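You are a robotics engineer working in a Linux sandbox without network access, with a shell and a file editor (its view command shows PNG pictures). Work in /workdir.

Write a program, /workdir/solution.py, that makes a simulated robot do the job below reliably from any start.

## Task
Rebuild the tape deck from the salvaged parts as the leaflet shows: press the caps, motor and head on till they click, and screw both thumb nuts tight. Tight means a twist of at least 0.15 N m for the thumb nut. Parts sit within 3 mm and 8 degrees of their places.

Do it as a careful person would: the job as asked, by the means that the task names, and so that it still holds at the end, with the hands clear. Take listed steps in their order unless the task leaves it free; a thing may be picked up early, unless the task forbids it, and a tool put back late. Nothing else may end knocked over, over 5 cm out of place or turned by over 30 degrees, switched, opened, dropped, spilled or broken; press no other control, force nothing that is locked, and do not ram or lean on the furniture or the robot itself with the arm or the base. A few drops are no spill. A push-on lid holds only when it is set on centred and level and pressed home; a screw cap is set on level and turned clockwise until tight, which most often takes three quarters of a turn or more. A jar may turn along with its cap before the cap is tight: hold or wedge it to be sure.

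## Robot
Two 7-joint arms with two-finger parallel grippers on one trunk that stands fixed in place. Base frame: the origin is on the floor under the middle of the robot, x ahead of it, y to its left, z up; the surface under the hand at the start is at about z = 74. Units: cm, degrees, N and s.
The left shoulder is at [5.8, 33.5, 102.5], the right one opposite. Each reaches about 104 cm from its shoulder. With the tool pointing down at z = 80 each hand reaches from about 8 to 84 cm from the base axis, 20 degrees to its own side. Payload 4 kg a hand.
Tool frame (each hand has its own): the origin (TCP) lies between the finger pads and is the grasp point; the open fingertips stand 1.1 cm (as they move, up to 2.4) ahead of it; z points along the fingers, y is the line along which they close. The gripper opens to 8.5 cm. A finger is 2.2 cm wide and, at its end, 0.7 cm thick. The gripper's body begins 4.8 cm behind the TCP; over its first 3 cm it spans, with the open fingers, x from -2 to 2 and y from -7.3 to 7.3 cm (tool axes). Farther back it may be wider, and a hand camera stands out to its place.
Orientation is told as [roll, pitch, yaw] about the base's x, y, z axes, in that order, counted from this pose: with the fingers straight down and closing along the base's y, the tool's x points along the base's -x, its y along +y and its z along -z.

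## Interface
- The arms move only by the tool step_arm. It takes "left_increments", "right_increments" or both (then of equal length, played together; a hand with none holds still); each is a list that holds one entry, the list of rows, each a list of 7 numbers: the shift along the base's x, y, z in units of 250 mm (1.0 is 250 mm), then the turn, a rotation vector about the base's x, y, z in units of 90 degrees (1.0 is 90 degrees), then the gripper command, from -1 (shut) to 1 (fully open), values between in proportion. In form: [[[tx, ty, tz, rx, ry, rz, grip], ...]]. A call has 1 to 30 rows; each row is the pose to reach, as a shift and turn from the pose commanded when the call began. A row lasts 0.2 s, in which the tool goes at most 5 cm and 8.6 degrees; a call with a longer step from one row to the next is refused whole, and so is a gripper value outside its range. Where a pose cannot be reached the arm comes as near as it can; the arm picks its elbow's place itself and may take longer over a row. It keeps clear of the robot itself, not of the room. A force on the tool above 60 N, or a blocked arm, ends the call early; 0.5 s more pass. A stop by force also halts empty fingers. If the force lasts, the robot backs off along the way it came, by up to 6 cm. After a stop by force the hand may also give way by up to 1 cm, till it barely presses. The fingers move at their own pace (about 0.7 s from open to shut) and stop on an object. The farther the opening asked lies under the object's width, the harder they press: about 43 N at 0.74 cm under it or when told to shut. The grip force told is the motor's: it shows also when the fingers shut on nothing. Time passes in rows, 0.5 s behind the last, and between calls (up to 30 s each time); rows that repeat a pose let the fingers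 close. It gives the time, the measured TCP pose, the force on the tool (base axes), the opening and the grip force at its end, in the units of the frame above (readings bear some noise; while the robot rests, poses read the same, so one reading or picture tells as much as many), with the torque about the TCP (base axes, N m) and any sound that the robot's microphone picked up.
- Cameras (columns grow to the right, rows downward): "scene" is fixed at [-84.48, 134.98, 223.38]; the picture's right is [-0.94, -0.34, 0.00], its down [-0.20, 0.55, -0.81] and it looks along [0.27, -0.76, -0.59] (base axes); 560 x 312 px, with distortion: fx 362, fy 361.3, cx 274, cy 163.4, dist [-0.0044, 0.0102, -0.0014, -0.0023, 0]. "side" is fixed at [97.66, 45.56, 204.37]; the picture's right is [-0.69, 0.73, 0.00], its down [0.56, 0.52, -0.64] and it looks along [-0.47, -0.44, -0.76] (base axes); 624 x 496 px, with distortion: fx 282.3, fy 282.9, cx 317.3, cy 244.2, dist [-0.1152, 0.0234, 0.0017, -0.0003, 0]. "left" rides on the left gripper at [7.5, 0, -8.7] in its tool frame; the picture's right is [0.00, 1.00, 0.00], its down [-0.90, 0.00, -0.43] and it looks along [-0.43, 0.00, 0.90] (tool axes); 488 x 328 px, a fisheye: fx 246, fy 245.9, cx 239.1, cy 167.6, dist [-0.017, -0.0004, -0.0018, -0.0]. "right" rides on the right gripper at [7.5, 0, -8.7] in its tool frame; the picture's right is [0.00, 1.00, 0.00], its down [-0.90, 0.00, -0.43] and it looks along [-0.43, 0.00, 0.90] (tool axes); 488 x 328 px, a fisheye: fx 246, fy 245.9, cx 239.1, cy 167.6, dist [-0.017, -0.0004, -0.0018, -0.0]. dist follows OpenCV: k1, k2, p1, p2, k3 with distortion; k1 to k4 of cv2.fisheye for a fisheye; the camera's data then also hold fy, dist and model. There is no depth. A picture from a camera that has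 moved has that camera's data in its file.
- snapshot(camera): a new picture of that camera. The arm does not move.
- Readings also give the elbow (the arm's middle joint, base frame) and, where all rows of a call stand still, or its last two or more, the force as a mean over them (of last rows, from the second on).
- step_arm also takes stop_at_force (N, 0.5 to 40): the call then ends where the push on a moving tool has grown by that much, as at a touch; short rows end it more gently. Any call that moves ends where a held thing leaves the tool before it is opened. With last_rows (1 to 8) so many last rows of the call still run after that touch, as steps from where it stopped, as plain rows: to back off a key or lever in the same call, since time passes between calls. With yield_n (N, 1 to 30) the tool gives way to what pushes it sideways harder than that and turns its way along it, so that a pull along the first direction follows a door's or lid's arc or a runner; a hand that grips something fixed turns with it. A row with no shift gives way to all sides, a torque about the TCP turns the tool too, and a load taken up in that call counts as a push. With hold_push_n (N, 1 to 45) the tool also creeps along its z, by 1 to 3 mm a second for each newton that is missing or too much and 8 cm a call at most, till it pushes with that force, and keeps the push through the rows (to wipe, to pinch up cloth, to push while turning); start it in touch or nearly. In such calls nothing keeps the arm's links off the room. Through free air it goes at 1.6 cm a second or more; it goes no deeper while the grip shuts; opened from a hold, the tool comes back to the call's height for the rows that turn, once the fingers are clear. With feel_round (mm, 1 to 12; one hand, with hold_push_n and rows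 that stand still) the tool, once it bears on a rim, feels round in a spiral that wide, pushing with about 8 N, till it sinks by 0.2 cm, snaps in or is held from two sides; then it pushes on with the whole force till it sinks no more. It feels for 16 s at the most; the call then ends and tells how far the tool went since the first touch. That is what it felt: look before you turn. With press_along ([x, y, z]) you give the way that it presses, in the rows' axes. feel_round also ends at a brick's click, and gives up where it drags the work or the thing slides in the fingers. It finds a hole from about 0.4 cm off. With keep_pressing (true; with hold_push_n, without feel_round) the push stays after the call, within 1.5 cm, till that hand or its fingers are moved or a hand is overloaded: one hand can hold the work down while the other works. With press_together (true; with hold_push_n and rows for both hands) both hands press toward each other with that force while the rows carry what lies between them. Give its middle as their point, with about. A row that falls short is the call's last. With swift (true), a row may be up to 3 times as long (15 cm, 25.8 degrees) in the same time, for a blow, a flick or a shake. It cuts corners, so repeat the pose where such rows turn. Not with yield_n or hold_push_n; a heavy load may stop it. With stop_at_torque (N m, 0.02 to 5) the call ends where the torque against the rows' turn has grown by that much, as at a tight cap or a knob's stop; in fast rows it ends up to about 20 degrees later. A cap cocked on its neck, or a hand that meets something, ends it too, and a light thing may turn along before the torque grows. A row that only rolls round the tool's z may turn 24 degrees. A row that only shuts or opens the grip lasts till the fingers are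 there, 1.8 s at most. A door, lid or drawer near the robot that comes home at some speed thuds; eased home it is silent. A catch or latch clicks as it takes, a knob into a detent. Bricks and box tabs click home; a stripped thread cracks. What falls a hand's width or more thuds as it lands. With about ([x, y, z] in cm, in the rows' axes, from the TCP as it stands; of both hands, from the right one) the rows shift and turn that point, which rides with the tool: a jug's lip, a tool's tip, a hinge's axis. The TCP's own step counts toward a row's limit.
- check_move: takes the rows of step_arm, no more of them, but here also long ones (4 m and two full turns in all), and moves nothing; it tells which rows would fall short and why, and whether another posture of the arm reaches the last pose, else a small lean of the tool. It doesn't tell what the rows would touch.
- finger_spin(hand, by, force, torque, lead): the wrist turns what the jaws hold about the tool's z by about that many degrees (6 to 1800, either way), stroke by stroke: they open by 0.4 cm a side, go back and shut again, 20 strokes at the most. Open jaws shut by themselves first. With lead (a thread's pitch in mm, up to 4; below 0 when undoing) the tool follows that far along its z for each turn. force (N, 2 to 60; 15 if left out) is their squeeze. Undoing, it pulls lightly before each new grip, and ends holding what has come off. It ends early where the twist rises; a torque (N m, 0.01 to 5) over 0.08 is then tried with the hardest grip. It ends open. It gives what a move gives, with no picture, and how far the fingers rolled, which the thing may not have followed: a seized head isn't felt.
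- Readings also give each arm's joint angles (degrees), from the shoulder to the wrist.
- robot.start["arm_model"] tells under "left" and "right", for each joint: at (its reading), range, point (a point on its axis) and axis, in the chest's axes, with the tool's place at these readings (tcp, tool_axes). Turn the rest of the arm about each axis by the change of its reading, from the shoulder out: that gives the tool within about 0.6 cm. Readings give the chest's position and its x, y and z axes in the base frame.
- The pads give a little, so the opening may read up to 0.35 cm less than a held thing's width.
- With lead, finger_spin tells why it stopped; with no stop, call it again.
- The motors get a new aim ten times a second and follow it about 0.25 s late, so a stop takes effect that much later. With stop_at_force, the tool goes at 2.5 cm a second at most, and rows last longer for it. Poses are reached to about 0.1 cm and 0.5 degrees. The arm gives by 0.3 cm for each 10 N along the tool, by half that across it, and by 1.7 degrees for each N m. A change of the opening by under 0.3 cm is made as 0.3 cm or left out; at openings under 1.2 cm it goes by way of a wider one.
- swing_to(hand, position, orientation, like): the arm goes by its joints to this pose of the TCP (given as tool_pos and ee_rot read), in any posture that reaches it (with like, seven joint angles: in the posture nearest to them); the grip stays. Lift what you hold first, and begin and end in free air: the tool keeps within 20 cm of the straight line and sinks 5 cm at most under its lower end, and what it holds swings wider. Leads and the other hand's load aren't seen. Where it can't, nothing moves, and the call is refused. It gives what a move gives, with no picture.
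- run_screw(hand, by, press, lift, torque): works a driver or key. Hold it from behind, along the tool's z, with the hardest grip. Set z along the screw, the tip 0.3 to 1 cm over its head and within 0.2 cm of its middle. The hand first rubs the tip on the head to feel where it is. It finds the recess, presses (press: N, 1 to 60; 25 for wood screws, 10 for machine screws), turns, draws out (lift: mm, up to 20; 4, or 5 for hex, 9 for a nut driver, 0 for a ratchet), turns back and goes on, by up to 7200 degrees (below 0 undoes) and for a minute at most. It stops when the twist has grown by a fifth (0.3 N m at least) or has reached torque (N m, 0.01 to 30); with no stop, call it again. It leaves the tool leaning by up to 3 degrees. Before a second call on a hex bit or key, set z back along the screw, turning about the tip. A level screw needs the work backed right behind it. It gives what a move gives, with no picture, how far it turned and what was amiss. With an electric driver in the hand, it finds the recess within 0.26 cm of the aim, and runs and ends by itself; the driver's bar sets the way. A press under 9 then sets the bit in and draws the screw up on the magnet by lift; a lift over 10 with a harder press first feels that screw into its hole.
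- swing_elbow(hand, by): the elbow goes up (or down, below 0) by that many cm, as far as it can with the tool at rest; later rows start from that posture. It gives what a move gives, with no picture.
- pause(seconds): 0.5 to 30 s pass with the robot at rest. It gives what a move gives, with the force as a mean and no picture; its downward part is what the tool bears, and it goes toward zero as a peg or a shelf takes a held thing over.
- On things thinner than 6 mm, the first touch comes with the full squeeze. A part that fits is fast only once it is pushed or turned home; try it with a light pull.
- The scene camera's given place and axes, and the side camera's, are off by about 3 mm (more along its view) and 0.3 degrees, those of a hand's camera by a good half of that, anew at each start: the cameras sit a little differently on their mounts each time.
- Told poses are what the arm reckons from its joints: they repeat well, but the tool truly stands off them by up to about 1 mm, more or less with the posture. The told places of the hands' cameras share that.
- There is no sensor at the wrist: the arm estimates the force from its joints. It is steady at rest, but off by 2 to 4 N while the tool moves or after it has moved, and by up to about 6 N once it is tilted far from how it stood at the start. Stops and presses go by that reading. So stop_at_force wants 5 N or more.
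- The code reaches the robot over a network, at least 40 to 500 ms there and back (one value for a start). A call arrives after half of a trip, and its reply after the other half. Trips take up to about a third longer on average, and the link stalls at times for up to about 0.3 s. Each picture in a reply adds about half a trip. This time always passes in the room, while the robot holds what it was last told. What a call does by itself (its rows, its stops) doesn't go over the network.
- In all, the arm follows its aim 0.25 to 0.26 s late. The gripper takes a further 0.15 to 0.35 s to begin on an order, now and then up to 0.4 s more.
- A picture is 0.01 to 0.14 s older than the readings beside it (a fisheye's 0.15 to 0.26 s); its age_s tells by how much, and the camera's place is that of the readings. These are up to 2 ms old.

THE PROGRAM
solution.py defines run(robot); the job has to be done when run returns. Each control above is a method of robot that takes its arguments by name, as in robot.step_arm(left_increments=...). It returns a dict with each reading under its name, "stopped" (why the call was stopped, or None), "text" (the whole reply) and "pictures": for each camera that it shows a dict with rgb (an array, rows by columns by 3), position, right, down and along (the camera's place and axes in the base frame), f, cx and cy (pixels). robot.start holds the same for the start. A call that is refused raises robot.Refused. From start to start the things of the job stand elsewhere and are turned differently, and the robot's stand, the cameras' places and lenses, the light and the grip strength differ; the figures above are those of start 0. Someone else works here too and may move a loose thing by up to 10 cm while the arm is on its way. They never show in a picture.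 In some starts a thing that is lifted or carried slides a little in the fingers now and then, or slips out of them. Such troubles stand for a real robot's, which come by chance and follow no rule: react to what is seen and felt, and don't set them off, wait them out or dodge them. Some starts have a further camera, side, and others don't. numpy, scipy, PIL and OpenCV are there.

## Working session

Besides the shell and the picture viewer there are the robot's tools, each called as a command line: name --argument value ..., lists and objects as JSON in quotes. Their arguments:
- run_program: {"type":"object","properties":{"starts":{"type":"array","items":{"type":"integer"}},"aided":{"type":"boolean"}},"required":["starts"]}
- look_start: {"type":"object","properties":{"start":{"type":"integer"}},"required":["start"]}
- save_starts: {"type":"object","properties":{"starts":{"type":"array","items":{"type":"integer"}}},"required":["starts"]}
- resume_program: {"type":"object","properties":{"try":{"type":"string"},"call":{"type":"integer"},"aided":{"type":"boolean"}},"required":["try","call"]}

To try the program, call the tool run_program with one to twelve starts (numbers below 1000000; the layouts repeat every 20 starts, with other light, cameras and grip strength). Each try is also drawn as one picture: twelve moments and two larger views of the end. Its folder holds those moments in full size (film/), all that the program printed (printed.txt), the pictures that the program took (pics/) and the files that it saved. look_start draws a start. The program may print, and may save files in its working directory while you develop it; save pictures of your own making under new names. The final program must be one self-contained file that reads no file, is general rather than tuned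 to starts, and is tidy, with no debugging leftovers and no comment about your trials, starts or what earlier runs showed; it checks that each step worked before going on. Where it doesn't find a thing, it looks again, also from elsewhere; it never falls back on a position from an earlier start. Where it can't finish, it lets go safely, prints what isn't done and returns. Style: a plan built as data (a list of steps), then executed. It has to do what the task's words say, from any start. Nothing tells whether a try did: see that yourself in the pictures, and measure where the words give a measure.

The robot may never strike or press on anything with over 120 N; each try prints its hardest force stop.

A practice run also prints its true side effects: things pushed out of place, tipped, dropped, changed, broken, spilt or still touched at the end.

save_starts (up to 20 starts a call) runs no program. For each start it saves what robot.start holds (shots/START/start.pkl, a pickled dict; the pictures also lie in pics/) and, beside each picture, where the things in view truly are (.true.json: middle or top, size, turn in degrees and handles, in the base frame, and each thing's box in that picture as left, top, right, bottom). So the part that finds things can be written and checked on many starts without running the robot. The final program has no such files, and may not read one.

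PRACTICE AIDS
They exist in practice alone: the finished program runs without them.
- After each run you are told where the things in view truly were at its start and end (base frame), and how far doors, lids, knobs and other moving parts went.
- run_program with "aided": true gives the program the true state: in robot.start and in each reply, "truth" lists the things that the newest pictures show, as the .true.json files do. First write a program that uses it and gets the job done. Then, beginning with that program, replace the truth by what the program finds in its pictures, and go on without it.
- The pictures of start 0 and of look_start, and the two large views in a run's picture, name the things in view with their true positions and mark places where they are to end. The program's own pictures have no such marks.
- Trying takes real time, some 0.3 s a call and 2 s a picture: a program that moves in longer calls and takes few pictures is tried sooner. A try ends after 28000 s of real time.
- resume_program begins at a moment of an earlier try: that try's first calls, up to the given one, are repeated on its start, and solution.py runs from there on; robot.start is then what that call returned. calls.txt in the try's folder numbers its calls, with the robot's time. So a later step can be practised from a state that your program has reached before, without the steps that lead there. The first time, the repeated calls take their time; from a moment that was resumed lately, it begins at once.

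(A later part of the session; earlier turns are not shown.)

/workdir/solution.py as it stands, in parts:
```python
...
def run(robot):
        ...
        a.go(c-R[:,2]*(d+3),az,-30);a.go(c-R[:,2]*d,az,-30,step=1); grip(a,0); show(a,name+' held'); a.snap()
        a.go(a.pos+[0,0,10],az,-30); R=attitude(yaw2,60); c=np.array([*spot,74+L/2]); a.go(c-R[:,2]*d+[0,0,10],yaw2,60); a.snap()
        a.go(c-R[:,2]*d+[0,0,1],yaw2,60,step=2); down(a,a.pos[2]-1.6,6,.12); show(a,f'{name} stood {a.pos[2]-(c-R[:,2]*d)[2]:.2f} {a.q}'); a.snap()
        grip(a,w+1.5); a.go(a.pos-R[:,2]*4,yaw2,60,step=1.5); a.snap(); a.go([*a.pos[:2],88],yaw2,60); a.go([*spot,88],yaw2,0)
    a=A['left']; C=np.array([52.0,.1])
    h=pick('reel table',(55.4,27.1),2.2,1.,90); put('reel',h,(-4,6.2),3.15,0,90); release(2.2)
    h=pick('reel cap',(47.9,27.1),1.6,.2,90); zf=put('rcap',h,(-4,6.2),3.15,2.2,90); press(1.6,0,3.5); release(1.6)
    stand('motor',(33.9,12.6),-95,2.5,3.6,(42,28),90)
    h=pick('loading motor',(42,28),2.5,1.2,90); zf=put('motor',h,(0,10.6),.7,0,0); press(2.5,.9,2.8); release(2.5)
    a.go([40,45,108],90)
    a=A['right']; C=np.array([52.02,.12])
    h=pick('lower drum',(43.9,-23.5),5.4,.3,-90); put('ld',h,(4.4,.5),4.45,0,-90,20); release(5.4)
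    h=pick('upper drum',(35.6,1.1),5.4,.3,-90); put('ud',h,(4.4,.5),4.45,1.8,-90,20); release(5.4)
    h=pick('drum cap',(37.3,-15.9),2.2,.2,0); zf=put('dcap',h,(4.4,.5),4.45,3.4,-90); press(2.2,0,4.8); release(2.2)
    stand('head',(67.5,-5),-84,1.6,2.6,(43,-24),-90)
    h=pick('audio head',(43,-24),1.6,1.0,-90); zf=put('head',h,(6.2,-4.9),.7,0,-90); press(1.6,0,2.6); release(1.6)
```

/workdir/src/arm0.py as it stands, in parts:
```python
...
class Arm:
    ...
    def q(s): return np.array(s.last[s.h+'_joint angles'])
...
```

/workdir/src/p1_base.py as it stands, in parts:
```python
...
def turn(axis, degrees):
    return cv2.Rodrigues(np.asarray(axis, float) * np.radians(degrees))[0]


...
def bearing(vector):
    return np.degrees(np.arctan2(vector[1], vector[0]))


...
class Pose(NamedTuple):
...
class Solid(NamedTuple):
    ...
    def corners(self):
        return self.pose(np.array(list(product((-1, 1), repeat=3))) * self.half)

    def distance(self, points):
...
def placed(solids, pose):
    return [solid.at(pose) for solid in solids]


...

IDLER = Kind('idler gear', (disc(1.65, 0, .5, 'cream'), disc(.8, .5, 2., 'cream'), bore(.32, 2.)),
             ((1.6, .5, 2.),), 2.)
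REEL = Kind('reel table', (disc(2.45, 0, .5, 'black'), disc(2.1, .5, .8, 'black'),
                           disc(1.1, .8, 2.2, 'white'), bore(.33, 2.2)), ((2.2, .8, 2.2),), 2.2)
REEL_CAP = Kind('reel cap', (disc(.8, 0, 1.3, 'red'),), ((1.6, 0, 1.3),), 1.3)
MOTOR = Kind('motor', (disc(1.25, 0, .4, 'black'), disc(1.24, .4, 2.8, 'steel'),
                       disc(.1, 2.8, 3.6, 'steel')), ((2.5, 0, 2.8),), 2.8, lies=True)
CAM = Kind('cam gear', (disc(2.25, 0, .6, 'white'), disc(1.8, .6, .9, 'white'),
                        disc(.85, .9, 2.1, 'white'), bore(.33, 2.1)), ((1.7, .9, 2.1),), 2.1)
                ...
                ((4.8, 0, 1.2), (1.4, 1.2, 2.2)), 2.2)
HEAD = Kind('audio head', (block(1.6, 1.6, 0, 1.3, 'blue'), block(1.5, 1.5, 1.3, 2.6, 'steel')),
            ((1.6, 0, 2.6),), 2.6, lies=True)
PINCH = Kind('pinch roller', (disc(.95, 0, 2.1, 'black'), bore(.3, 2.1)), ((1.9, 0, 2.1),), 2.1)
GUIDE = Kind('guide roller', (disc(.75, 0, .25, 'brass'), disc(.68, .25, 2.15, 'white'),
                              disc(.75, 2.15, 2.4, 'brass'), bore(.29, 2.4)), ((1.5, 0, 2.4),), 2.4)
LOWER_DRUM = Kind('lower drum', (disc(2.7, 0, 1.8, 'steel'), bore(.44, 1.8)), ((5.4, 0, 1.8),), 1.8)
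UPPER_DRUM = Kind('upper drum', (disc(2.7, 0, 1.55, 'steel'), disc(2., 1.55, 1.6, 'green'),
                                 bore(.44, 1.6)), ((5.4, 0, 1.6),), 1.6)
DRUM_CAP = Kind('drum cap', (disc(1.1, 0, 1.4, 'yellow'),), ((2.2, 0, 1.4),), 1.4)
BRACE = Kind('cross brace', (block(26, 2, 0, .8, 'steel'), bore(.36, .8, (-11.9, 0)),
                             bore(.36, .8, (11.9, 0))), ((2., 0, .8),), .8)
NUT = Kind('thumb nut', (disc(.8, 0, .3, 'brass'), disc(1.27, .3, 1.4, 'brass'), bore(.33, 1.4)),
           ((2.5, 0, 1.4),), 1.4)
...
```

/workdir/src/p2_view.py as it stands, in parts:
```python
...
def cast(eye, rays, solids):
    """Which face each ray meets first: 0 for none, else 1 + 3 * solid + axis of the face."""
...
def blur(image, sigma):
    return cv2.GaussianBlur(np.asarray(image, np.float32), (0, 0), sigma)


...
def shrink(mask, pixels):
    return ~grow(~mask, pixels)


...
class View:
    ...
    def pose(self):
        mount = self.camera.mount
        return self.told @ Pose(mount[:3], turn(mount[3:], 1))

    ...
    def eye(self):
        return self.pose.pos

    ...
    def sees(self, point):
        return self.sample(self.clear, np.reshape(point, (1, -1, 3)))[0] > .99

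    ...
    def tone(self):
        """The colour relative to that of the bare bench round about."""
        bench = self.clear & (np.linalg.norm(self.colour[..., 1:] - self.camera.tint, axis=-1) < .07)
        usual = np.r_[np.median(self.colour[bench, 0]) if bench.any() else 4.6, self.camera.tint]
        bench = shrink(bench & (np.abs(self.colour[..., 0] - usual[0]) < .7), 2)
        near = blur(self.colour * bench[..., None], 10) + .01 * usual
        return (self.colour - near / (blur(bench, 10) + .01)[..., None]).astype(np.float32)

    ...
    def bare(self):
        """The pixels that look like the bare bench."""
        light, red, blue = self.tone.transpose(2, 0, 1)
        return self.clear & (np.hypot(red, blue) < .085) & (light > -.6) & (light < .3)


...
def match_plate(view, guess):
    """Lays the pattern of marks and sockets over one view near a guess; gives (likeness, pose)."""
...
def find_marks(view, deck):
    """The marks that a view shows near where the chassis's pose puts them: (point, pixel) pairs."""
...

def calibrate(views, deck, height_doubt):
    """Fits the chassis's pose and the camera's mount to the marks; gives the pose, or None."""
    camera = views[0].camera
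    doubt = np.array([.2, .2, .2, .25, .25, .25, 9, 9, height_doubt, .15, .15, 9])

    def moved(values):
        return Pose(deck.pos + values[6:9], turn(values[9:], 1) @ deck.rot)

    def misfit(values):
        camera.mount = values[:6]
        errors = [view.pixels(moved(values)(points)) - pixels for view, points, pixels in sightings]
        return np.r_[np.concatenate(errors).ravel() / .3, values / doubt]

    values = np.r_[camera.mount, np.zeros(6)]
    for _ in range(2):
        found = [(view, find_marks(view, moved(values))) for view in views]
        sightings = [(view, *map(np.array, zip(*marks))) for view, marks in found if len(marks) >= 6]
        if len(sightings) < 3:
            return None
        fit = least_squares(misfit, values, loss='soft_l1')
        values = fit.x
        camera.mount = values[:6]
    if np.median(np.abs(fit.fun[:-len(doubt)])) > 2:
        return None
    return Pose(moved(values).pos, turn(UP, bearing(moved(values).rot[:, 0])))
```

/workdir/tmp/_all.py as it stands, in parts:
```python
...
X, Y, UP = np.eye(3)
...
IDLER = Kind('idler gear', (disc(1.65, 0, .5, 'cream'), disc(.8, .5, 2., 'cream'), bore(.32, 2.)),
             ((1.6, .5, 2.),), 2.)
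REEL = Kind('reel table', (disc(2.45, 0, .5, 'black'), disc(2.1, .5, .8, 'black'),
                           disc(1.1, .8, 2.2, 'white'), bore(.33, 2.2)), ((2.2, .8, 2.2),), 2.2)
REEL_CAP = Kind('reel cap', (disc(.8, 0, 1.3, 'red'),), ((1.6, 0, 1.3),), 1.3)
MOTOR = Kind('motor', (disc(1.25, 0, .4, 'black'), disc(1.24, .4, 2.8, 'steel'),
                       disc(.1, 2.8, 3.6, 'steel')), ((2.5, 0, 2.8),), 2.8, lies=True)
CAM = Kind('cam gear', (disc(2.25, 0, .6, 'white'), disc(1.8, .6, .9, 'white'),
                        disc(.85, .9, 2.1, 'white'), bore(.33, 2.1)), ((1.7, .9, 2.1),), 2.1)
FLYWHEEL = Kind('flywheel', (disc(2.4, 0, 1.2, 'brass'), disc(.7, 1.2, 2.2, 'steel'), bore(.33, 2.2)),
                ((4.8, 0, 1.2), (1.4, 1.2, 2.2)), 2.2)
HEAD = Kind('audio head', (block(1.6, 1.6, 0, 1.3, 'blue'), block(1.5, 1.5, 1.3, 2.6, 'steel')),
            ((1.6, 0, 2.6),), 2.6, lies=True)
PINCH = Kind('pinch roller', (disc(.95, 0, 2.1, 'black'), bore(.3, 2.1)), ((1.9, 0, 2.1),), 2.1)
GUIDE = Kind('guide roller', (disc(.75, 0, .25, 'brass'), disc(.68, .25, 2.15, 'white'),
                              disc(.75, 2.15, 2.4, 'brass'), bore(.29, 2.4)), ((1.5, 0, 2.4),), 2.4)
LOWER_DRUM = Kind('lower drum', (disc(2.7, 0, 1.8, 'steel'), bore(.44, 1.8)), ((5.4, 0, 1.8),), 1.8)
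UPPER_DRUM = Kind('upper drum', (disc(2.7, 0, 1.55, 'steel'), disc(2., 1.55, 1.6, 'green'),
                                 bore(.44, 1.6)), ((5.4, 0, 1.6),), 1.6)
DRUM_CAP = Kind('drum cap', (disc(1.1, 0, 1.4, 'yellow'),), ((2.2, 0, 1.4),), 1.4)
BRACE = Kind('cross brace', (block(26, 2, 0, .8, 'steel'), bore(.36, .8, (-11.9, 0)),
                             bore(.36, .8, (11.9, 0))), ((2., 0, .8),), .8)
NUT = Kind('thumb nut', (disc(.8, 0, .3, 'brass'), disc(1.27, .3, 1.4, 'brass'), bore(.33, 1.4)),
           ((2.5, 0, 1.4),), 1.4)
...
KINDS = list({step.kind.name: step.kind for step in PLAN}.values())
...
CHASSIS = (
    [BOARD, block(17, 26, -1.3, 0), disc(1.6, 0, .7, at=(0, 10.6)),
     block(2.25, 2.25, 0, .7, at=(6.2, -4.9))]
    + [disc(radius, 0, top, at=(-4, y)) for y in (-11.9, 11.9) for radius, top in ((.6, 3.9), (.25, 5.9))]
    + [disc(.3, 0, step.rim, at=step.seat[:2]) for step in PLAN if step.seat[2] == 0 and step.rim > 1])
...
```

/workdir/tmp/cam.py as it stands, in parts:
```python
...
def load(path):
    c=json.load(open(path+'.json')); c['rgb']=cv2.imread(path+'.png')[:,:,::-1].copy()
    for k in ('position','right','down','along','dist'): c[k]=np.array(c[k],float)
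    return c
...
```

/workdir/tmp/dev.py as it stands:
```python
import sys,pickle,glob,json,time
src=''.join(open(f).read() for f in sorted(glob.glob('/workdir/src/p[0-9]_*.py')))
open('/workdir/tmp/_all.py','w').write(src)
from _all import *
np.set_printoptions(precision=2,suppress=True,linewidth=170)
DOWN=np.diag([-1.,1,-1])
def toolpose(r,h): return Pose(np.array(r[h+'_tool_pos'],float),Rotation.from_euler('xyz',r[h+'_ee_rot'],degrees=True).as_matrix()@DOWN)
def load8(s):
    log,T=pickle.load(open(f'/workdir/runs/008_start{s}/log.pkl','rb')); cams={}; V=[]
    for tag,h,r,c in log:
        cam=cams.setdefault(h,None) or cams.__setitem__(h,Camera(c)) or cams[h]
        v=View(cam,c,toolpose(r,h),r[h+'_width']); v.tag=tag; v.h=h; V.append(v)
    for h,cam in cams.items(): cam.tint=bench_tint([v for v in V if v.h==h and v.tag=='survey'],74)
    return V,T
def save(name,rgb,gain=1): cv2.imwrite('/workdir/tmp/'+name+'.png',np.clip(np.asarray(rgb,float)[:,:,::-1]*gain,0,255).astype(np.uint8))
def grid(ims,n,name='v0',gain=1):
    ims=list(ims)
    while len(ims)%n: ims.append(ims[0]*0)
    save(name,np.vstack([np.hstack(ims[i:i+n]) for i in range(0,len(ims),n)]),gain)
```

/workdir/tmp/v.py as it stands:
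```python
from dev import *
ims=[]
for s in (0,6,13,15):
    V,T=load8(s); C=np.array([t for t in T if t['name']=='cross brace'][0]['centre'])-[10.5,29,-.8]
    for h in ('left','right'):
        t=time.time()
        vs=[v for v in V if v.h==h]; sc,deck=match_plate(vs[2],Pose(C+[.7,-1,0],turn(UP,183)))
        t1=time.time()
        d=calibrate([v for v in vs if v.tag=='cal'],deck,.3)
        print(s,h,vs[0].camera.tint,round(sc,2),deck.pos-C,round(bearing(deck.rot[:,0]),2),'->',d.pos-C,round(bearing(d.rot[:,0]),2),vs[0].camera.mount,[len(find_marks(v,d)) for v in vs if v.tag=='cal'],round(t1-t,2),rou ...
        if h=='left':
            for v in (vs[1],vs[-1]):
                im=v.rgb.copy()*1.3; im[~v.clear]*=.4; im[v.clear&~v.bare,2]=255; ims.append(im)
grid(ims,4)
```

View /workdir/tmp/v0.png

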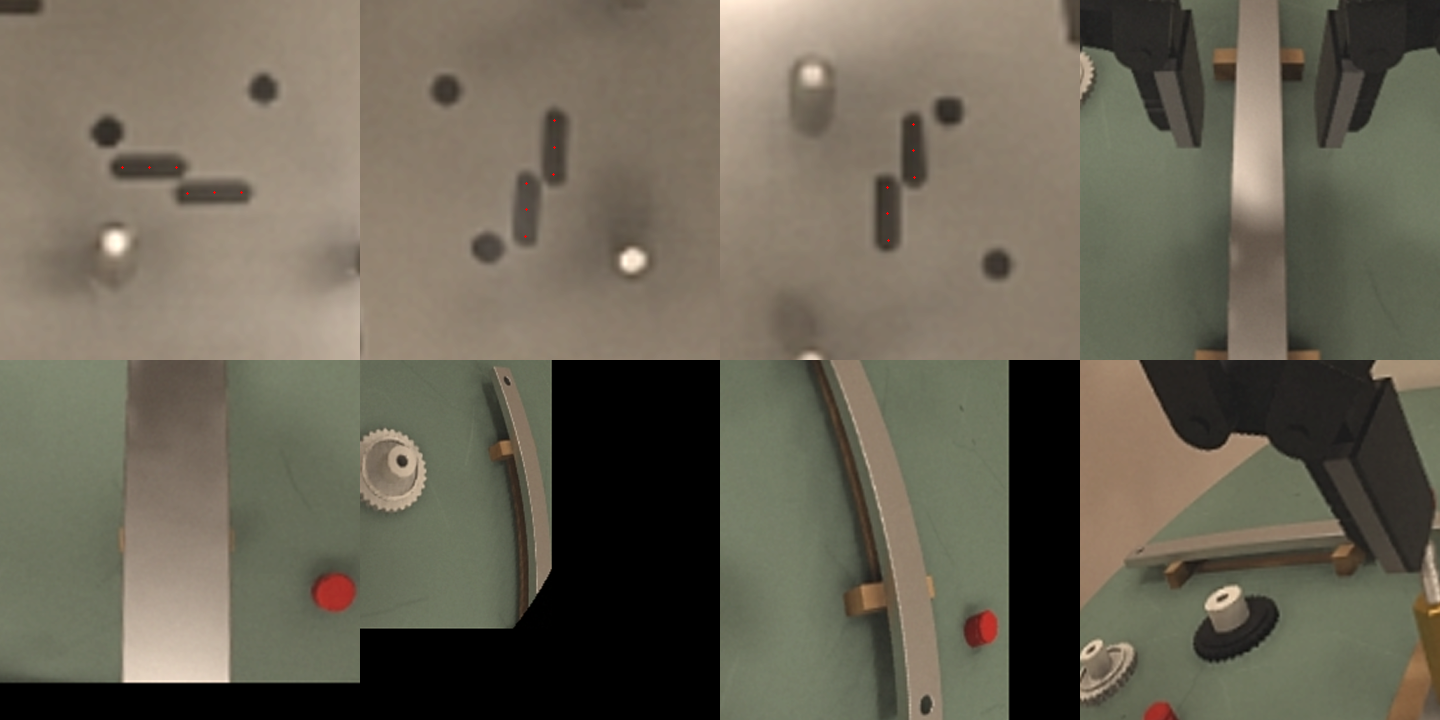

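```bash
cd /workdir/tmp && python3 - <<'E'
p='/workdir/src/p2_view.py'; s=open(p).read()
a=s.index("    values = np.r_[camera.mount, np.zeros(6)]"); b=s.index("    if np.median(np.abs(fit.fun")
s=s[:a]+'''    found = [(view, find_marks(view, match_plate(view, deck)[1])) for view in views]
    sightings = [(view, *map(np.array, zip(*marks))) for view, marks in found if len(marks) >= 6]
    if len(sightings) < 3:
        return None
    fit = least_squares(misfit, np.r_[camera.mount, np.zeros(6)], loss='soft_l1')
    values = fit.x
    camera.mount = values[:6]
    camera.err=np.median(np.abs(fit.fun[:-len(doubt)]))*.3*1.48; camera.tilt=values[9:]
'''+s[b:]
open(p,'w').write(s)
E
sed -i "s/vs\[0\].camera.mount,/vs[0].camera.mount,round(vs[0].camera.err,2),vs[0].camera.tilt,/" v.py; python3 v.py
```

```text
0 left [-0.04 -0.19] 0.64 [0.  0.5 0. ] -0.0 -> [0.07 0.2  0.04] 0.03 [ 0.   -0.05 -0.34  0.08 -0.06 -0.09] 0.15 [0.   0.01 0.03] [11, 15, 16, 14] 0.15 0.76
0 right [-0.06 -0.16] 0.59 [-0.1  0.2  0. ] -0.0 -> [0.17 0.04 0.14] -1.03 [ 0.29  0.08 -0.23 -0.3  -0.41  0.93] 0.21 [ 0.07 -0.09 -1.03] [11, 14, 17, 13] 0.15 0.75
6 left [-0.05 -0.17] 0.66 [-0.2  0.   0. ] -0.0 -> [-0.15  0.01 -0.09] -0.21 [-0.01  0.04  0.02  0.01 -0.07  0.11] 0.17 [-0.12  0.06 -0.21] [13, 14, 17, 13] 0.15 0.75
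6 right [-0.1  -0.12] 0.63 [-0.3  0.2  0. ] -0.0 -> [-0.    0.2   0.04] -0.66 [ 0.19  0.02 -0.11  0.05 -0.03  0.27] 0.16 [ 0.01  0.04 -0.66] [12, 16, 16, 15] 0.15 0.77
13 left [-0.05 -0.18] 0.63 [0.3 0.2 0. ] -0.0 -> [-0.01 -0.09  0.04] 0.16 [ 0.18 -0.17 -0.41  0.05  0.22 -0.11] 0.14 [-0.11 -0.04  0.16] [11, 12, 16, 13] 0.15 0.75
13 right [-0.04 -0.19] 0.59 [-0.2  0.3  0. ] -0.0 -> [-0.05  0.06  0.02] 0.08 [ 0.01  0.15  0.12 -0.09  0.21 -0.01] 0.27 [-0.08  0.07  0.08] [11, 14, 17, 12] 0.15 0.78
15 left [-0.07 -0.19] 0.67 [ 0.1 -0.2  0. ] -0.0 -> [ 0.02 -0.09 -0.04] -0.14 [ 0.06  0.06 -0.03 -0.06  0.02  0.09] 0.11 [-0.05 -0.06 -0.14] [11, 12, 17, 13] 0.15 0.75
15 right [-0.15 -0.16] 0.53 [-0.1 -0.1  0. ] -0.0 -> [-0.01  0.09 -0.01] 0.1 [ 0.02 -0.06 -0.54 -0.18  0.01  0.12] 0.17 [-0.1  -0.03  0.1 ] [11, 14, 16, 13] 0.15 0.77
```

View /workdir/tmp/v0.png

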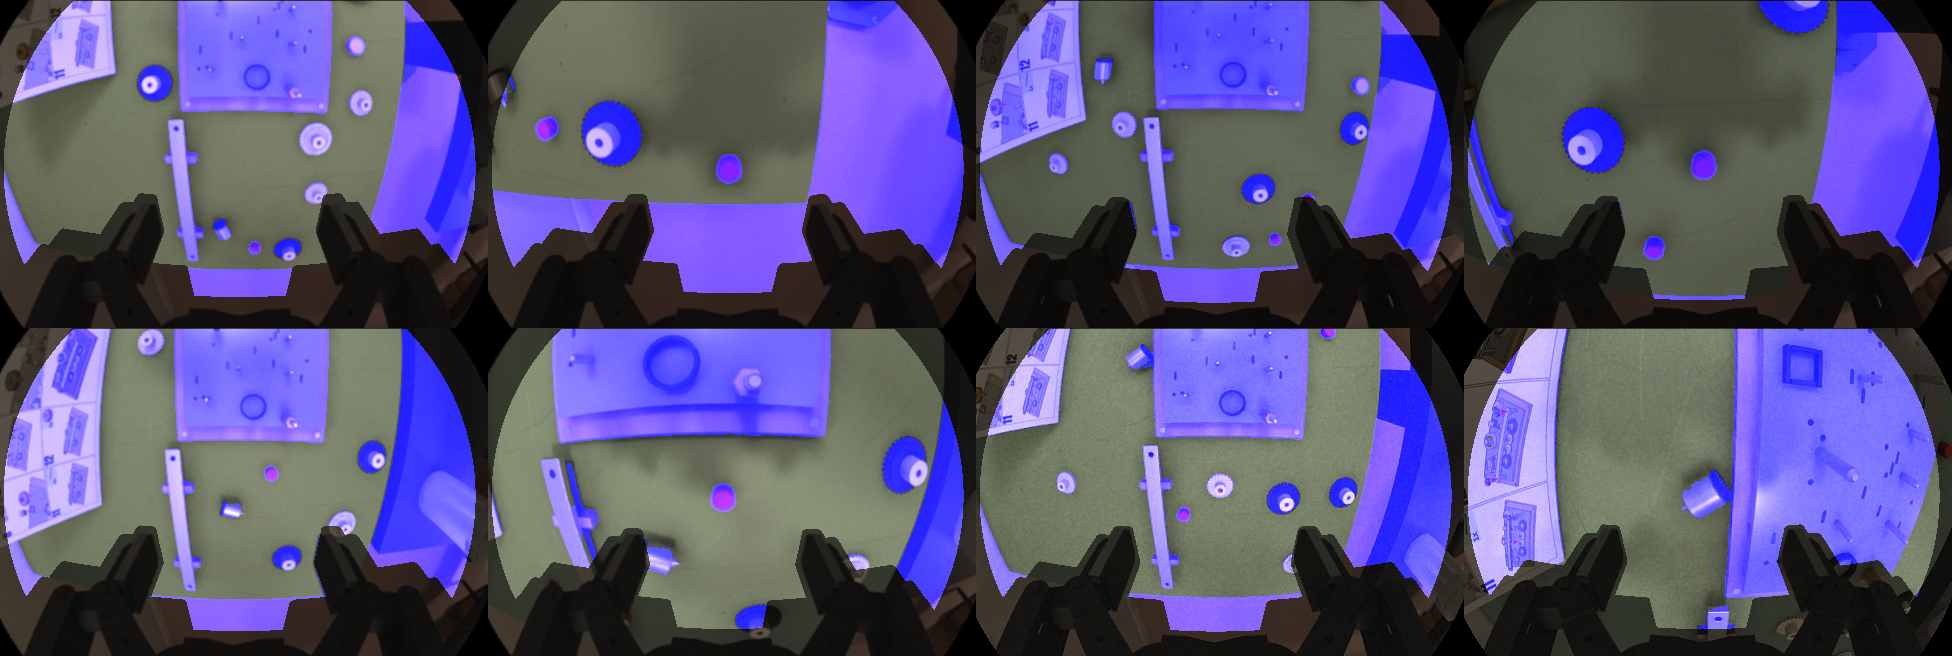

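```bash
cd /workdir/tmp && python3 - <<'E'
p='/workdir/src/p2_view.py'; s=open(p).read()
a=s.index("def calibrate(")
s=s[:a]+'''def calibrate(sightings, deck, height_doubt):
    """Fits the chassis's pose and the camera's mount to (view, marks) pairs; gives the pose, or None."""
    sightings = [(view, *map(np.array, zip(*marks))) for view, marks in sightings if len(marks) >= 6]
    if len(sightings) < 4:
        return None
    camera = sightings[0][0].camera
    doubt = np.r_[.16, .16, .3, .17, .17, .17, 9, 9, height_doubt, .1, .1, 9, [.02] * 3 * len(sightings)]

    def moved(values):
        return Pose(deck.pos + values[6:9], turn(values[9:12], 1) @ deck.rot)

    def misfit(values):
        camera.mount = values[:6]
        errors = [view.pixels(moved(values)(points) + wobble) - pixels
                  for (view, points, pixels), wobble in zip(sightings, values[12:].reshape(-1, 3))]
        errors = np.concatenate(errors).ravel() / .25
        return np.r_[errors / (1 + errors ** 2 / 4) ** .25, values / doubt]

    fit = least_squares(misfit, np.r_[camera.mount, np.zeros(len(doubt) - 6)])
    camera.mount = fit.x[:6]
    camera.err=np.median(np.abs(fit.fun[:-len(doubt)]))*.25*1.48; camera.tilt=fit.x[9:]
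    if np.median(np.abs(fit.fun[:-len(doubt)])) > 1.5:
        return None
    return Pose(moved(fit.x).pos, turn(UP, bearing(moved(fit.x).rot[:, 0])))
'''
open(p,'w').write(s)
E
cat > ../src/p3_find.py <<'E'


# ---------------------------------------------------------------- finding the parts

def refine(view, kind, pose, freedoms, around=()):
    """Moves a part's model along the given freedoms till its edges lie on those of the picture.

    A freedom is a (shift, turn) pair: a small step, with the turn about the part's middle.
    """
    fine = 3
    window = view.window(np.concatenate([solid.corners() for solid in placed(kind.solids, pose)]), 6)
    picture, clear = view.rgb[window], view.clear[window]
    if clear.sum() < 30:
        return pose
    size = picture.shape[1::-1]
    rays = cv2.resize(view.rays(window), None, fx=fine, fy=fine)
    around = [solid for solid in around if solid.distance(pose.pos) < kind.radius + 5]

    def moved(amounts):
        shift, spin = np.tensordot(amounts, np.array(freedoms), 1)
        middle, rot = pose(UP * kind.length / 2), turn(spin, 1)
        return Pose(middle + shift + rot @ (pose.pos - middle), rot @ pose.rot)

    def shares(amounts, labels=None):
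        faces = cast(view.eye, rays, placed(kind.solids, moved(amounts)) + around)
        labels = np.unique(faces) if labels is None else labels
        masks = [cv2.resize((faces == label).astype(np.float32), size, interpolation=cv2.INTER_AREA)
                 for label in labels]
        return np.array([blur(mask, .8) for mask in masks])[..., None], labels

    amounts = np.zeros(len(freedoms))
    for _ in range(9):
        share, labels = shares(amounts)
        pure = share ** 4 * clear[..., None] + 1e-5 * share
        colours = np.array([blur(picture * weight, 2.5) / (blur(weight, 2.5)[..., None] + 1e-12) for weight in pure])
        error = picture - (share * colours).sum(0)
        slopes = np.array([((shares(amounts + step, labels)[0] - shares(amounts - step, labels)[0]) * colours).sum(0) / 2
                           for step in np.eye(len(freedoms))])
        weight = (clear / (20 + blur((error ** 2).sum(-1), 2)))[..., None]
        normal = np.tensordot(slopes * weight, slopes, ([1, 2, 3],) * 2) + .05 * np.eye(len(freedoms))
        step = np.linalg.solve(normal, np.tensordot(slopes * weight, error, 3))
        amounts += np.clip(1.3 * step, -3, 3)
        if np.abs(step).max() < .08:
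            break
    return moved(amounts)


def sliding(kind, pose):
    """The freedoms of a part that rests on a level surface."""
    still = np.zeros(3)
    freedoms = [(.04 * X, still), (.04 * Y, still)]
    if not kind.solids[0].round or abs(pose.rot[2, 2]) < .99:
        freedoms.append((still, UP * 2.5 / max(kind.solids[0].half[0], kind.length / 2)))
    return freedoms
E
cat >> dev.py <<'E'
NAME={'idler gear':IDLER,'reel table':REEL,'reel cap':REEL_CAP,'loading motor':MOTOR,'cam gear':CAM,'capstan flywheel':FLYWHEEL,'audio head':HEAD,'pinch roller':PINCH,'guide roller':GUIDE,'lower drum':LOWER_DRUM,'upper drum':UPPER_DRUM,'drum cap':DRUM_CAP,'cross brace':BRACE,'thumb nut':NUT}
def truepose(t):
    k=NAME[t['name']]; R=turn(UP,t['yaw'])@turn(Y,t['tilt']); c=np.array(t['centre'],float)
    if t['tilt']==90 and c[2]<76: c[2]=74+k.radius
    if t['tilt']==0 and t['foot_top_z'][0]==74: c[2]=74+k.length/2
    return k,Pose(c-R[:,2]*k.length/2,R)
def calib8(s):
    V,T=load8(s); C=np.array([t for t in T if t['name']=='cross brace'][0]['centre'])-[10.5,29,-.8]; D={}
    for h in ('left','right'):
        vs=[v for v in V if v.h==h and (v.tag=='cal' or v.tag=='survey')]
        D[h]=calibrate([(v,find_marks(v,match_plate(v,Pose(C))[1])) for v in vs],Pose(C),.03)
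    return V,T,D,C
def overlay(v,solids,centre,half=3.5,size=240,label='',gain=1.4):
    u=v.pixels(centre); r=half*246/np.linalg.norm(centre-v.eye); g=np.linspace(r,-r,size)
    U,W=np.meshgrid(u[0]+g,u[1]+g); U=U.astype(np.float32); W=W.astype(np.float32)
    im=np.clip(cv2.remap(v.rgb,U,W,cv2.INTER_CUBIC)*gain,0,255)
    f=cast(v.eye,cv2.remap(v.rays(),U,W,cv2.INTER_LINEAR),solids); e=(f!=np.roll(f,1,0))|(f!=np.roll(f,1,1)); e&=((np.indices(e.shape)//2).sum(0)%3==0)
    im[e]=(255,0,255); im=np.ascontiguousarray(im.astype(np.uint8)); cv2.putText(im,label,(3,12),0,.42,(255,255,0),1); return im
E
cat > v.py <<'E'
from dev import *
ims={}; out=[]
for s in (0,6,13,15):
    V,T,D,C=calib8(s)
    for h in D:
        cam=[v for v in V if v.h==h][0].camera; print(s,h,D[h].pos-C,round(bearing(D[h].rot[:,0]),2),cam.mount,round(cam.err,2))
    for t in T:
        k,p=truepose(t)
        if k is BRACE: continue
        mid=p(UP*k.length/2); E=[]
        for v in sorted(V,key=lambda v:np.linalg.norm(v.eye-mid)):
            d=mid-v.eye
            if np.linalg.norm(d)>33 or np.hypot(*d[:2])>-.75*d[2] or not v.sees(np.concatenate([x.corners() for x in placed(k.solids,p)])).all(): continue
            t0=time.time(); q=refine(v,k,p,sliding(k,p),placed(CHASSIS[:2],D[v.h])); e=q(UP*k.length/2)-mid-(D[v.h].pos-C-[0,.06,0])
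            u=d[:2]/np.hypot(*d[:2]); E.append((v.h[0],round(np.linalg.norm(d)),e[:2].round(2).tolist(),round(float(e[:2]@u/max(.2,np.hypot(*d[:2])/-d[2])),2))); out.append((s,v.h,k.name,v,q))
            if len(E)==1: ims.setdefault(k.name,[]).append(overlay(v,placed(k.solids,q),mid,k.radius+1.2,label=f'{s} {k.name} {time.time()-t0:.2f}'))
        print('  ',k.name,*E[:4])
pickle.dump(out,open('fits.pkl','wb'))
grid([x for l in ims.values() for x in (l+l)[:4]],8)
E
python3 v.py
```

```text
0 left [0.07 0.2  0.01] 0.0 [-0.   -0.08 -0.32  0.02 -0.04 -0.06] 0.13
0 right [ 0.16  0.06 -0.01] 0.16 [ 0.19  0.01 -0.11 -0.33  0.11 -0.14] 0.14
   reel table
   idler gear ('l', 17, [-0.04, -0.06], 0.05) ('l', 18, [-0.08, -0.04], -0.08)
   guide roller ('r', 16, [-0.07, 0.08], -0.05) ('r', 17, [-0.09, 0.08], -0.15)
   reel table ('l', 18, [-0.1, -0.02], -0.04) ('l', 19, [-0.15, -0.05], -0.23)
   idler gear ('l', 18, [-0.1, -0.03], -0.05)
   guide roller ('r', 17, [-0.05, -0.0], 0.01)
   cam gear ('l', 16, [-0.08, -0.04], -0.1) ('l', 18, [-0.05, -0.06], -0.12)
   flywheel ('r', 17, [-0.11, 0.13], -0.26)
   pinch roller ('r', 18, [-0.08, 0.12], -0.25)
   lower drum ('r', 18, [-0.12, -0.0], 0.02) ('l', 19, [-0.12, 0.02], 0.16) ('l', 24, [-0.11, 0.05], 0.17)
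   upper drum
   motor ('l', 17, [-0.07, 0.02], 0.05) ('l', 20, [-0.01, 0.04], 0.0)
   audio head ('r', 16, [-0.11, 0.05], 0.58) ('r', 18, [-0.11, 0.05], -0.1)
   drum cap ('l', 16, [-0.06, 0.01], -0.32) ('l', 18, [-0.03, 0.02], 0.05) ('r', 19, [-0.02, 0.04], -0.0) ('r', 25, [0.02, 0.02], -0.04)
   reel cap ('l', 18, [-0.11, 0.01], 0.02)
6 left [-0.15  0.01  0.  ] 0.1 [-0.03  0.05 -0.06 -0.1   0.05 -0.16] 0.12
6 right [-0.01  0.2  -0.01] -0.08 [ 0.13  0.   -0.07  0.03  0.24 -0.24] 0.14
   reel table ('l', 17, [-0.07, 0.02], 0.04)
   idler gear
   guide roller
   reel table ('l', 17, [-0.06, 0.02], 0.04) ('l', 19, [-0.06, 0.02], -0.06) ('l', 33, [-0.08, 0.03], 0.37)
   idler gear
   guide roller ('r', 17, [0.09, -0.18], -0.14) ('r', 17, [-0.03, -0.06], 0.13) ('r', 32, [-0.05, 0.07], -0.45)
   cam gear ('l', 17, [-0.05, 0.01], 0.01)
   flywheel ('r', 17, [-0.04, 0.07], -0.14)
   pinch roller ('r', 17, [-0.01, 0.1], -0.21)
   lower drum ('r', 16, [-0.02, 0.04], -0.22) ('r', 18, [-0.04, -0.0], 0.01) ('r', 32, [-0.01, 0.0], -0.03)
   upper drum ('r', 18, [-0.07, 0.07], -0.15)
   motor
   audio head ('r', 17, [0.0, 0.03], -0.06) ('r', 18, [-0.02, 0.05], -0.1) ('r', 33, [-0.14, -0.07], 0.32)
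   drum cap ('l', 16, [-0.08, 0.01], -0.2) ('l', 18, [-0.07, 0.03], 0.07)
   reel cap ('l', 18, [-0.06, -0.02], -0.04) ('l', 20, [-0.08, -0.01], 0.11)
13 left [-0.   -0.1   0.01] -0.06 [ 0.19 -0.2  -0.38 -0.04  0.17  0.1 ] 0.13
13 right [-0.05  0.07  0.  ] 0.06 [ 0.01  0.11  0.13 -0.16  0.22  0.01] 0.16
   reel table ('l', 22, [-0.01, 0.06], 0.16)
   idler gear ('r', 24, [-0.0, 0.05], -0.03)
   guide roller ('r', 16, [-0.08, 0.01], -0.27) ('r', 17, [-0.09, -0.03], 0.06) ('r', 33, [-0.08, -0.07], -0.35)
   reel table ('l', 18, [-0.06, 0.04], 0.08)
   idler gear
   guide roller ('r', 16, [0.02, 0.04], 0.09) ('r', 17, [-0.03, 0.05], -0.1) ('r', 18, [-0.0, 0.04], 0.02)
   cam gear ('l', 18, [-0.05, 0.08], 0.16) ('l', 18, [0.04, -0.01], -0.07)
   flywheel ('r', 20, [-0.12, -0.04], 0.09)
   pinch roller ('r', 17, [-0.08, 0.11], -0.24) ('r', 19, [-0.1, 0.1], -0.19) ('r', 32, [-0.11, 0.02], -0.53)
   lower drum ('r', 16, [-0.06, 0.03], 0.22) ('r', 17, [-0.04, -0.02], 0.04)
   upper drum ('r', 18, [-0.03, 0.14], -0.3)
   motor ('l', 18, [-0.04, 0.03], 0.06) ('l', 18, [-0.12, -0.01], -0.2) ('l', 32, [-0.06, -0.02], -0.24)
   audio head ('r', 18, [-0.02, 0.03], -0.07)
   drum cap ('r', 18, [-0.08, 0.09], -0.2) ('r', 23, [-0.08, 0.05], -0.1) ('r', 33, [-0.09, 0.02], 0.38)
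   reel cap ('l', 17, [0.02, 0.05], 0.01) ('l', 18, [0.01, 0.05], 0.11) ('l', 33, [0.03, 0.04], -0.26)
15 left [ 0.03 -0.1  -0.  ] -0.04 [ 0.03  0.06 -0.07 -0.13  0.11  0.01] 0.11
15 right [-0.01  0.09 -0.01] 0.07 [ 0.02 -0.04 -0.54 -0.11  0.02  0.14] 0.13
   reel table ('l', 17, [-0.06, -0.0], -0.0)
   idler gear
   guide roller ('r', 18, [0.29, -0.14], 0.3)
   reel table ('l', 17, [-0.05, -0.05], -0.1)
   idler gear ('l', 18, [-0.09, -0.01], -0.03) ('l', 19, [-0.07, -0.03], -0.11) ('l', 32, [-0.07, -0.04], 0.32)
   guide roller ('r', 18, [-0.04, 0.05], -0.11)
   cam gear ('l', 18, [-0.06, 0.01], 0.02)
   flywheel ('r', 18, [-0.1, 0.02], -0.03) ('r', 19, [-0.05, 0.02], -0.09)
   pinch roller ('r', 18, [-0.1, 0.03], -0.06)
   lower drum ('r', 18, [-0.1, 0.02], -0.05)
   upper drum ('r', 18, [-0.04, 0.09], -0.2)
   motor ('l', 17, [-0.02, 0.12], 0.23) ('r', 23, [0.02, 0.1], 0.02)
   audio head ('r', 18, [-0.03, 0.03], -0.06)
   drum cap ('r', 18, [-0.03, 0.04], -0.1) ('r', 19, [0.0, 0.0], -0.0)
   reel cap ('r', 17, [-0.07, 0.08], -0.21) ('r', 18, [-0.06, 0.05], -0.11) ('l', 24, [-0.06, 0.08], 0.12) ('r', 25, [-0.02, 0.08], -0.03)
```

View /workdir/tmp/v0.png

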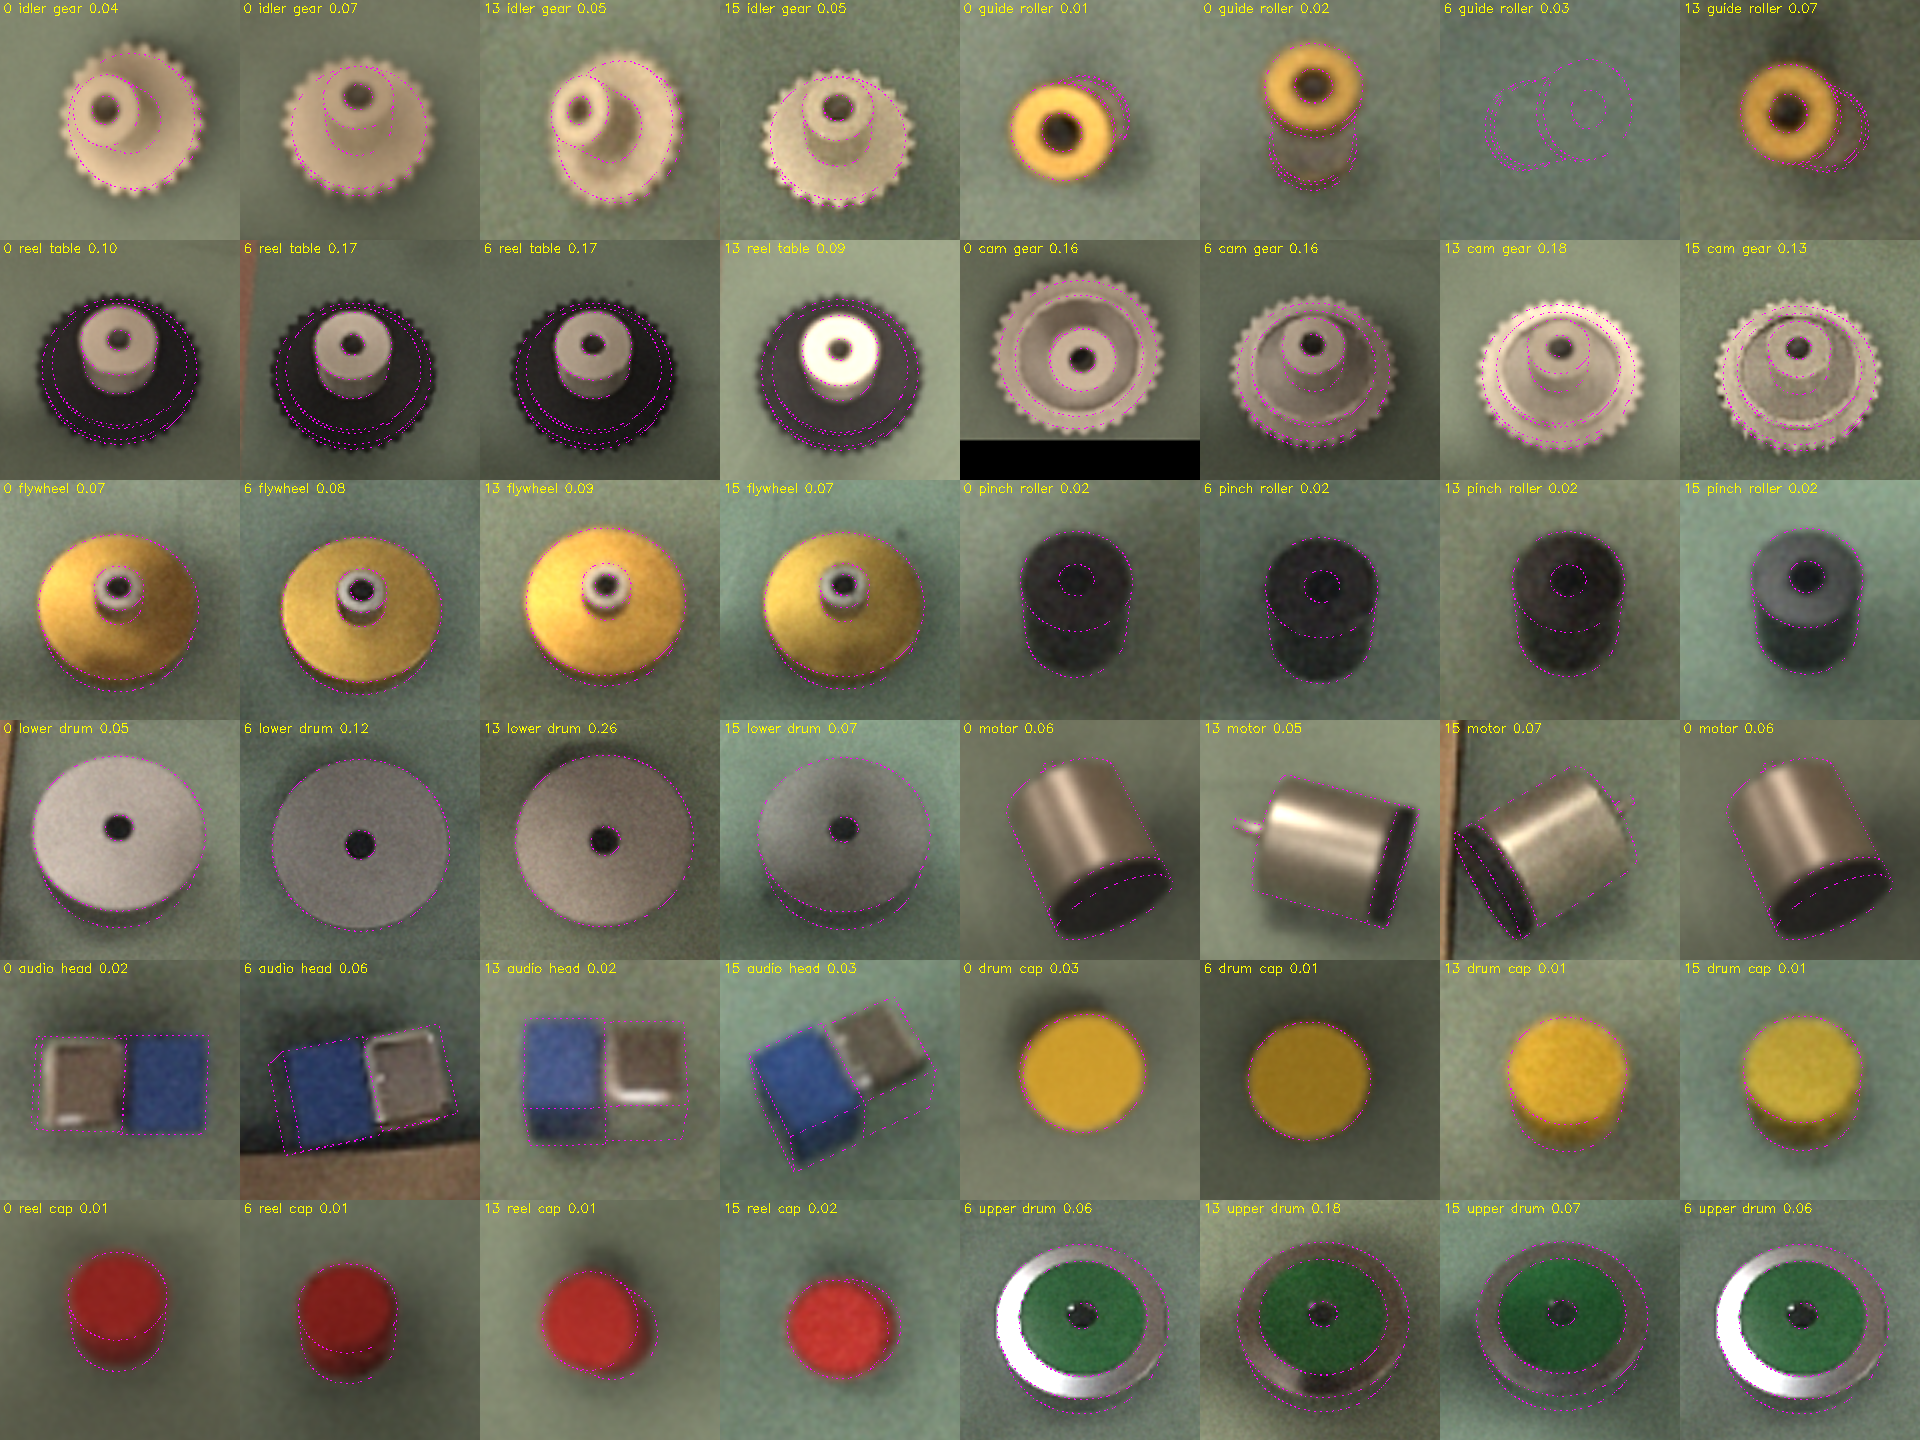

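```bash
cd /workdir/tmp && cat > v.py <<'E'
from dev import *
out=pickle.load(open('fits.pkl','rb')); K={k.name:k for k in KINDS}; S={}
for s,h,n,v,p in out:
    k=K[n]; sol=placed(k.solids,p); w=v.window(np.concatenate([x.corners() for x in sol]),8)
    f=cast(v.eye,v.rays(w),sol); tone=v.tone[w]
    if v.bare[w][f>0].mean()>.8: continue
    for l in np.unique(f):
        m=shrink(f==l,1)&v.clear[w]
        if l==0: key=('bench',''); m=shrink(f==0,3)&v.clear[w]&v.bare[w]
        else:
            so=sol[(l-1)//3]; ax=(l-1)%3; up=abs(so.pose.rot[2,ax])>.7 if (ax==2 or not so.round) else abs(so.pose.rot[2,2])<.7
            key=(so.end if ax==2 else so.side,('up' if up else 'side'),n if so.side in('steel','white','brass') else '')
        if m.sum()>3: S.setdefault(key,[]).append(tone[m][np.random.randint(m.sum(),size=100)])
for key in sorted(S):
    a=np.concatenate(S[key]); print(key,len(S[key]),*[np.percentile(a[:,i],[5,50,95]) for i in range(3)])
E
python3 v.py
```

```text
('bench', '') 92 [-0.12 -0.01  0.04] [-0.01  0.    0.02] [-0.01  0.    0.02]
('black', 'side', '') 13 [-1.09 -0.87 -0.59] [-0.01  0.05  0.11] [0.   0.09 0.15]
('black', 'up', '') 33 [-1.09 -0.9  -0.53] [0.06 0.11 0.16] [0.02 0.11 0.16]
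('blue', 'side', '') 7 [-0.87 -0.51 -0.28] [-0.14 -0.01  0.28] [-0.03  0.21  0.46]
('blue', 'up', '') 7 [-0.52 -0.38 -0.22] [-0.22 -0.16  0.01] [0.36 0.56 0.61]
('brass', 'side', 'flywheel') 5 [-0.53 -0.32 -0.16] [0.12 0.2  0.28] [-0.49 -0.28 -0.15]
('brass', 'up', 'flywheel') 5 [-0.2   0.26  0.57] [0.3  0.33 0.37] [-0.6  -0.55 -0.42]
('brass', 'up', 'guide roller') 11 [-0.29  0.24  0.54] [0.27 0.31 0.35] [-0.55 -0.48 -0.35]
('cream', 'side', '') 12 [-0.07  0.19  0.48] [0.16 0.18 0.2 ] [-0.1  -0.05 -0.  ]
('cream', 'up', '') 14 [0.2  0.38 0.46] [0.16 0.18 0.19] [-0.04 -0.03 -0.01]
('green', 'up', '') 3 [-0.49 -0.26  0.01] [-0.65 -0.51 -0.29] [-0.43 -0.35 -0.22]
('hole', 'up', '') 57 [-1.36 -0.81 -0.27] [0.04 0.16 0.34] [-0.5   0.01  0.17]
('red', 'side', '') 9 [-1.24 -0.88 -0.52] [0.39 0.73 1.05] [-0.01  0.04  0.1 ]
('red', 'up', '') 10 [-0.98 -0.79 -0.58] [0.87 1.23 1.33] [-0.02  0.03  0.07]
('steel', 'side', 'audio head') 4 [-0.64 -0.12  0.02] [-0.02  0.02  0.25] [-0.06 -0.01  0.04]
('steel', 'side', 'flywheel') 5 [-0.55 -0.43 -0.2 ] [0.27 0.31 0.35] [-0.48 -0.31 -0.14]
('steel', 'side', 'lower drum') 6 [-0.43 -0.29 -0.18] [0.02 0.05 0.09] [-0.02  0.01  0.04]
('steel', 'side', 'motor') 1 [-0.3  -0.2  -0.17] [0.01 0.04 0.15] [-0.14 -0.04 -0.  ]
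('steel', 'side', 'upper drum') 3 [-0.25 -0.18 -0.08] [-0.08 -0.01  0.05] [-0.05 -0.01  0.03]
('steel', 'up', 'audio head') 7 [-0.4  -0.05  0.89] [0.09 0.18 0.22] [-0.03  0.02  0.12]
('steel', 'up', 'flywheel') 5 [-0.09  0.2   0.39] [0.14 0.17 0.21] [-0.1   0.03  0.06]
('steel', 'up', 'lower drum') 9 [-0.16  0.11  0.45] [0.11 0.14 0.16] [0.05 0.07 0.09]
('steel', 'up', 'motor') 11 [-0.21  0.13  0.6 ] [0.07 0.13 0.18] [-0.04  0.02  0.07]
('steel', 'up', 'upper drum') 3 [-0.46 -0.17  1.07] [0.07 0.15 0.21] [-0.03  0.04  0.12]
('white', 'side', 'cam gear') 10 [-0.06  0.14  0.4 ] [0.13 0.15 0.16] [-0.02  0.02  0.05]
('white', 'side', 'guide roller') 9 [-0.29 -0.11 -0.  ] [0.11 0.15 0.2 ] [-0.17 -0.05  0.  ]
('white', 'side', 'reel table') 9 [-0.29 -0.09  0.07] [0.13 0.14 0.16] [0.01 0.03 0.06]
('white', 'up', 'cam gear') 18 [0.03 0.35 0.5 ] [0.14 0.15 0.17] [0.02 0.04 0.05]
('white', 'up', 'reel table') 10 [0.18 0.4  0.56] [0.14 0.15 0.16] [0.02 0.04 0.05]
('yellow', 'side', '') 8 [-0.61 -0.31 -0.06] [0.14 0.24 0.29] [-0.86 -0.55 -0.22]
('yellow', 'up', '') 11 [0.17 0.28 0.39] [0.25 0.29 0.31] [-1.11 -0.95 -0.63]
```

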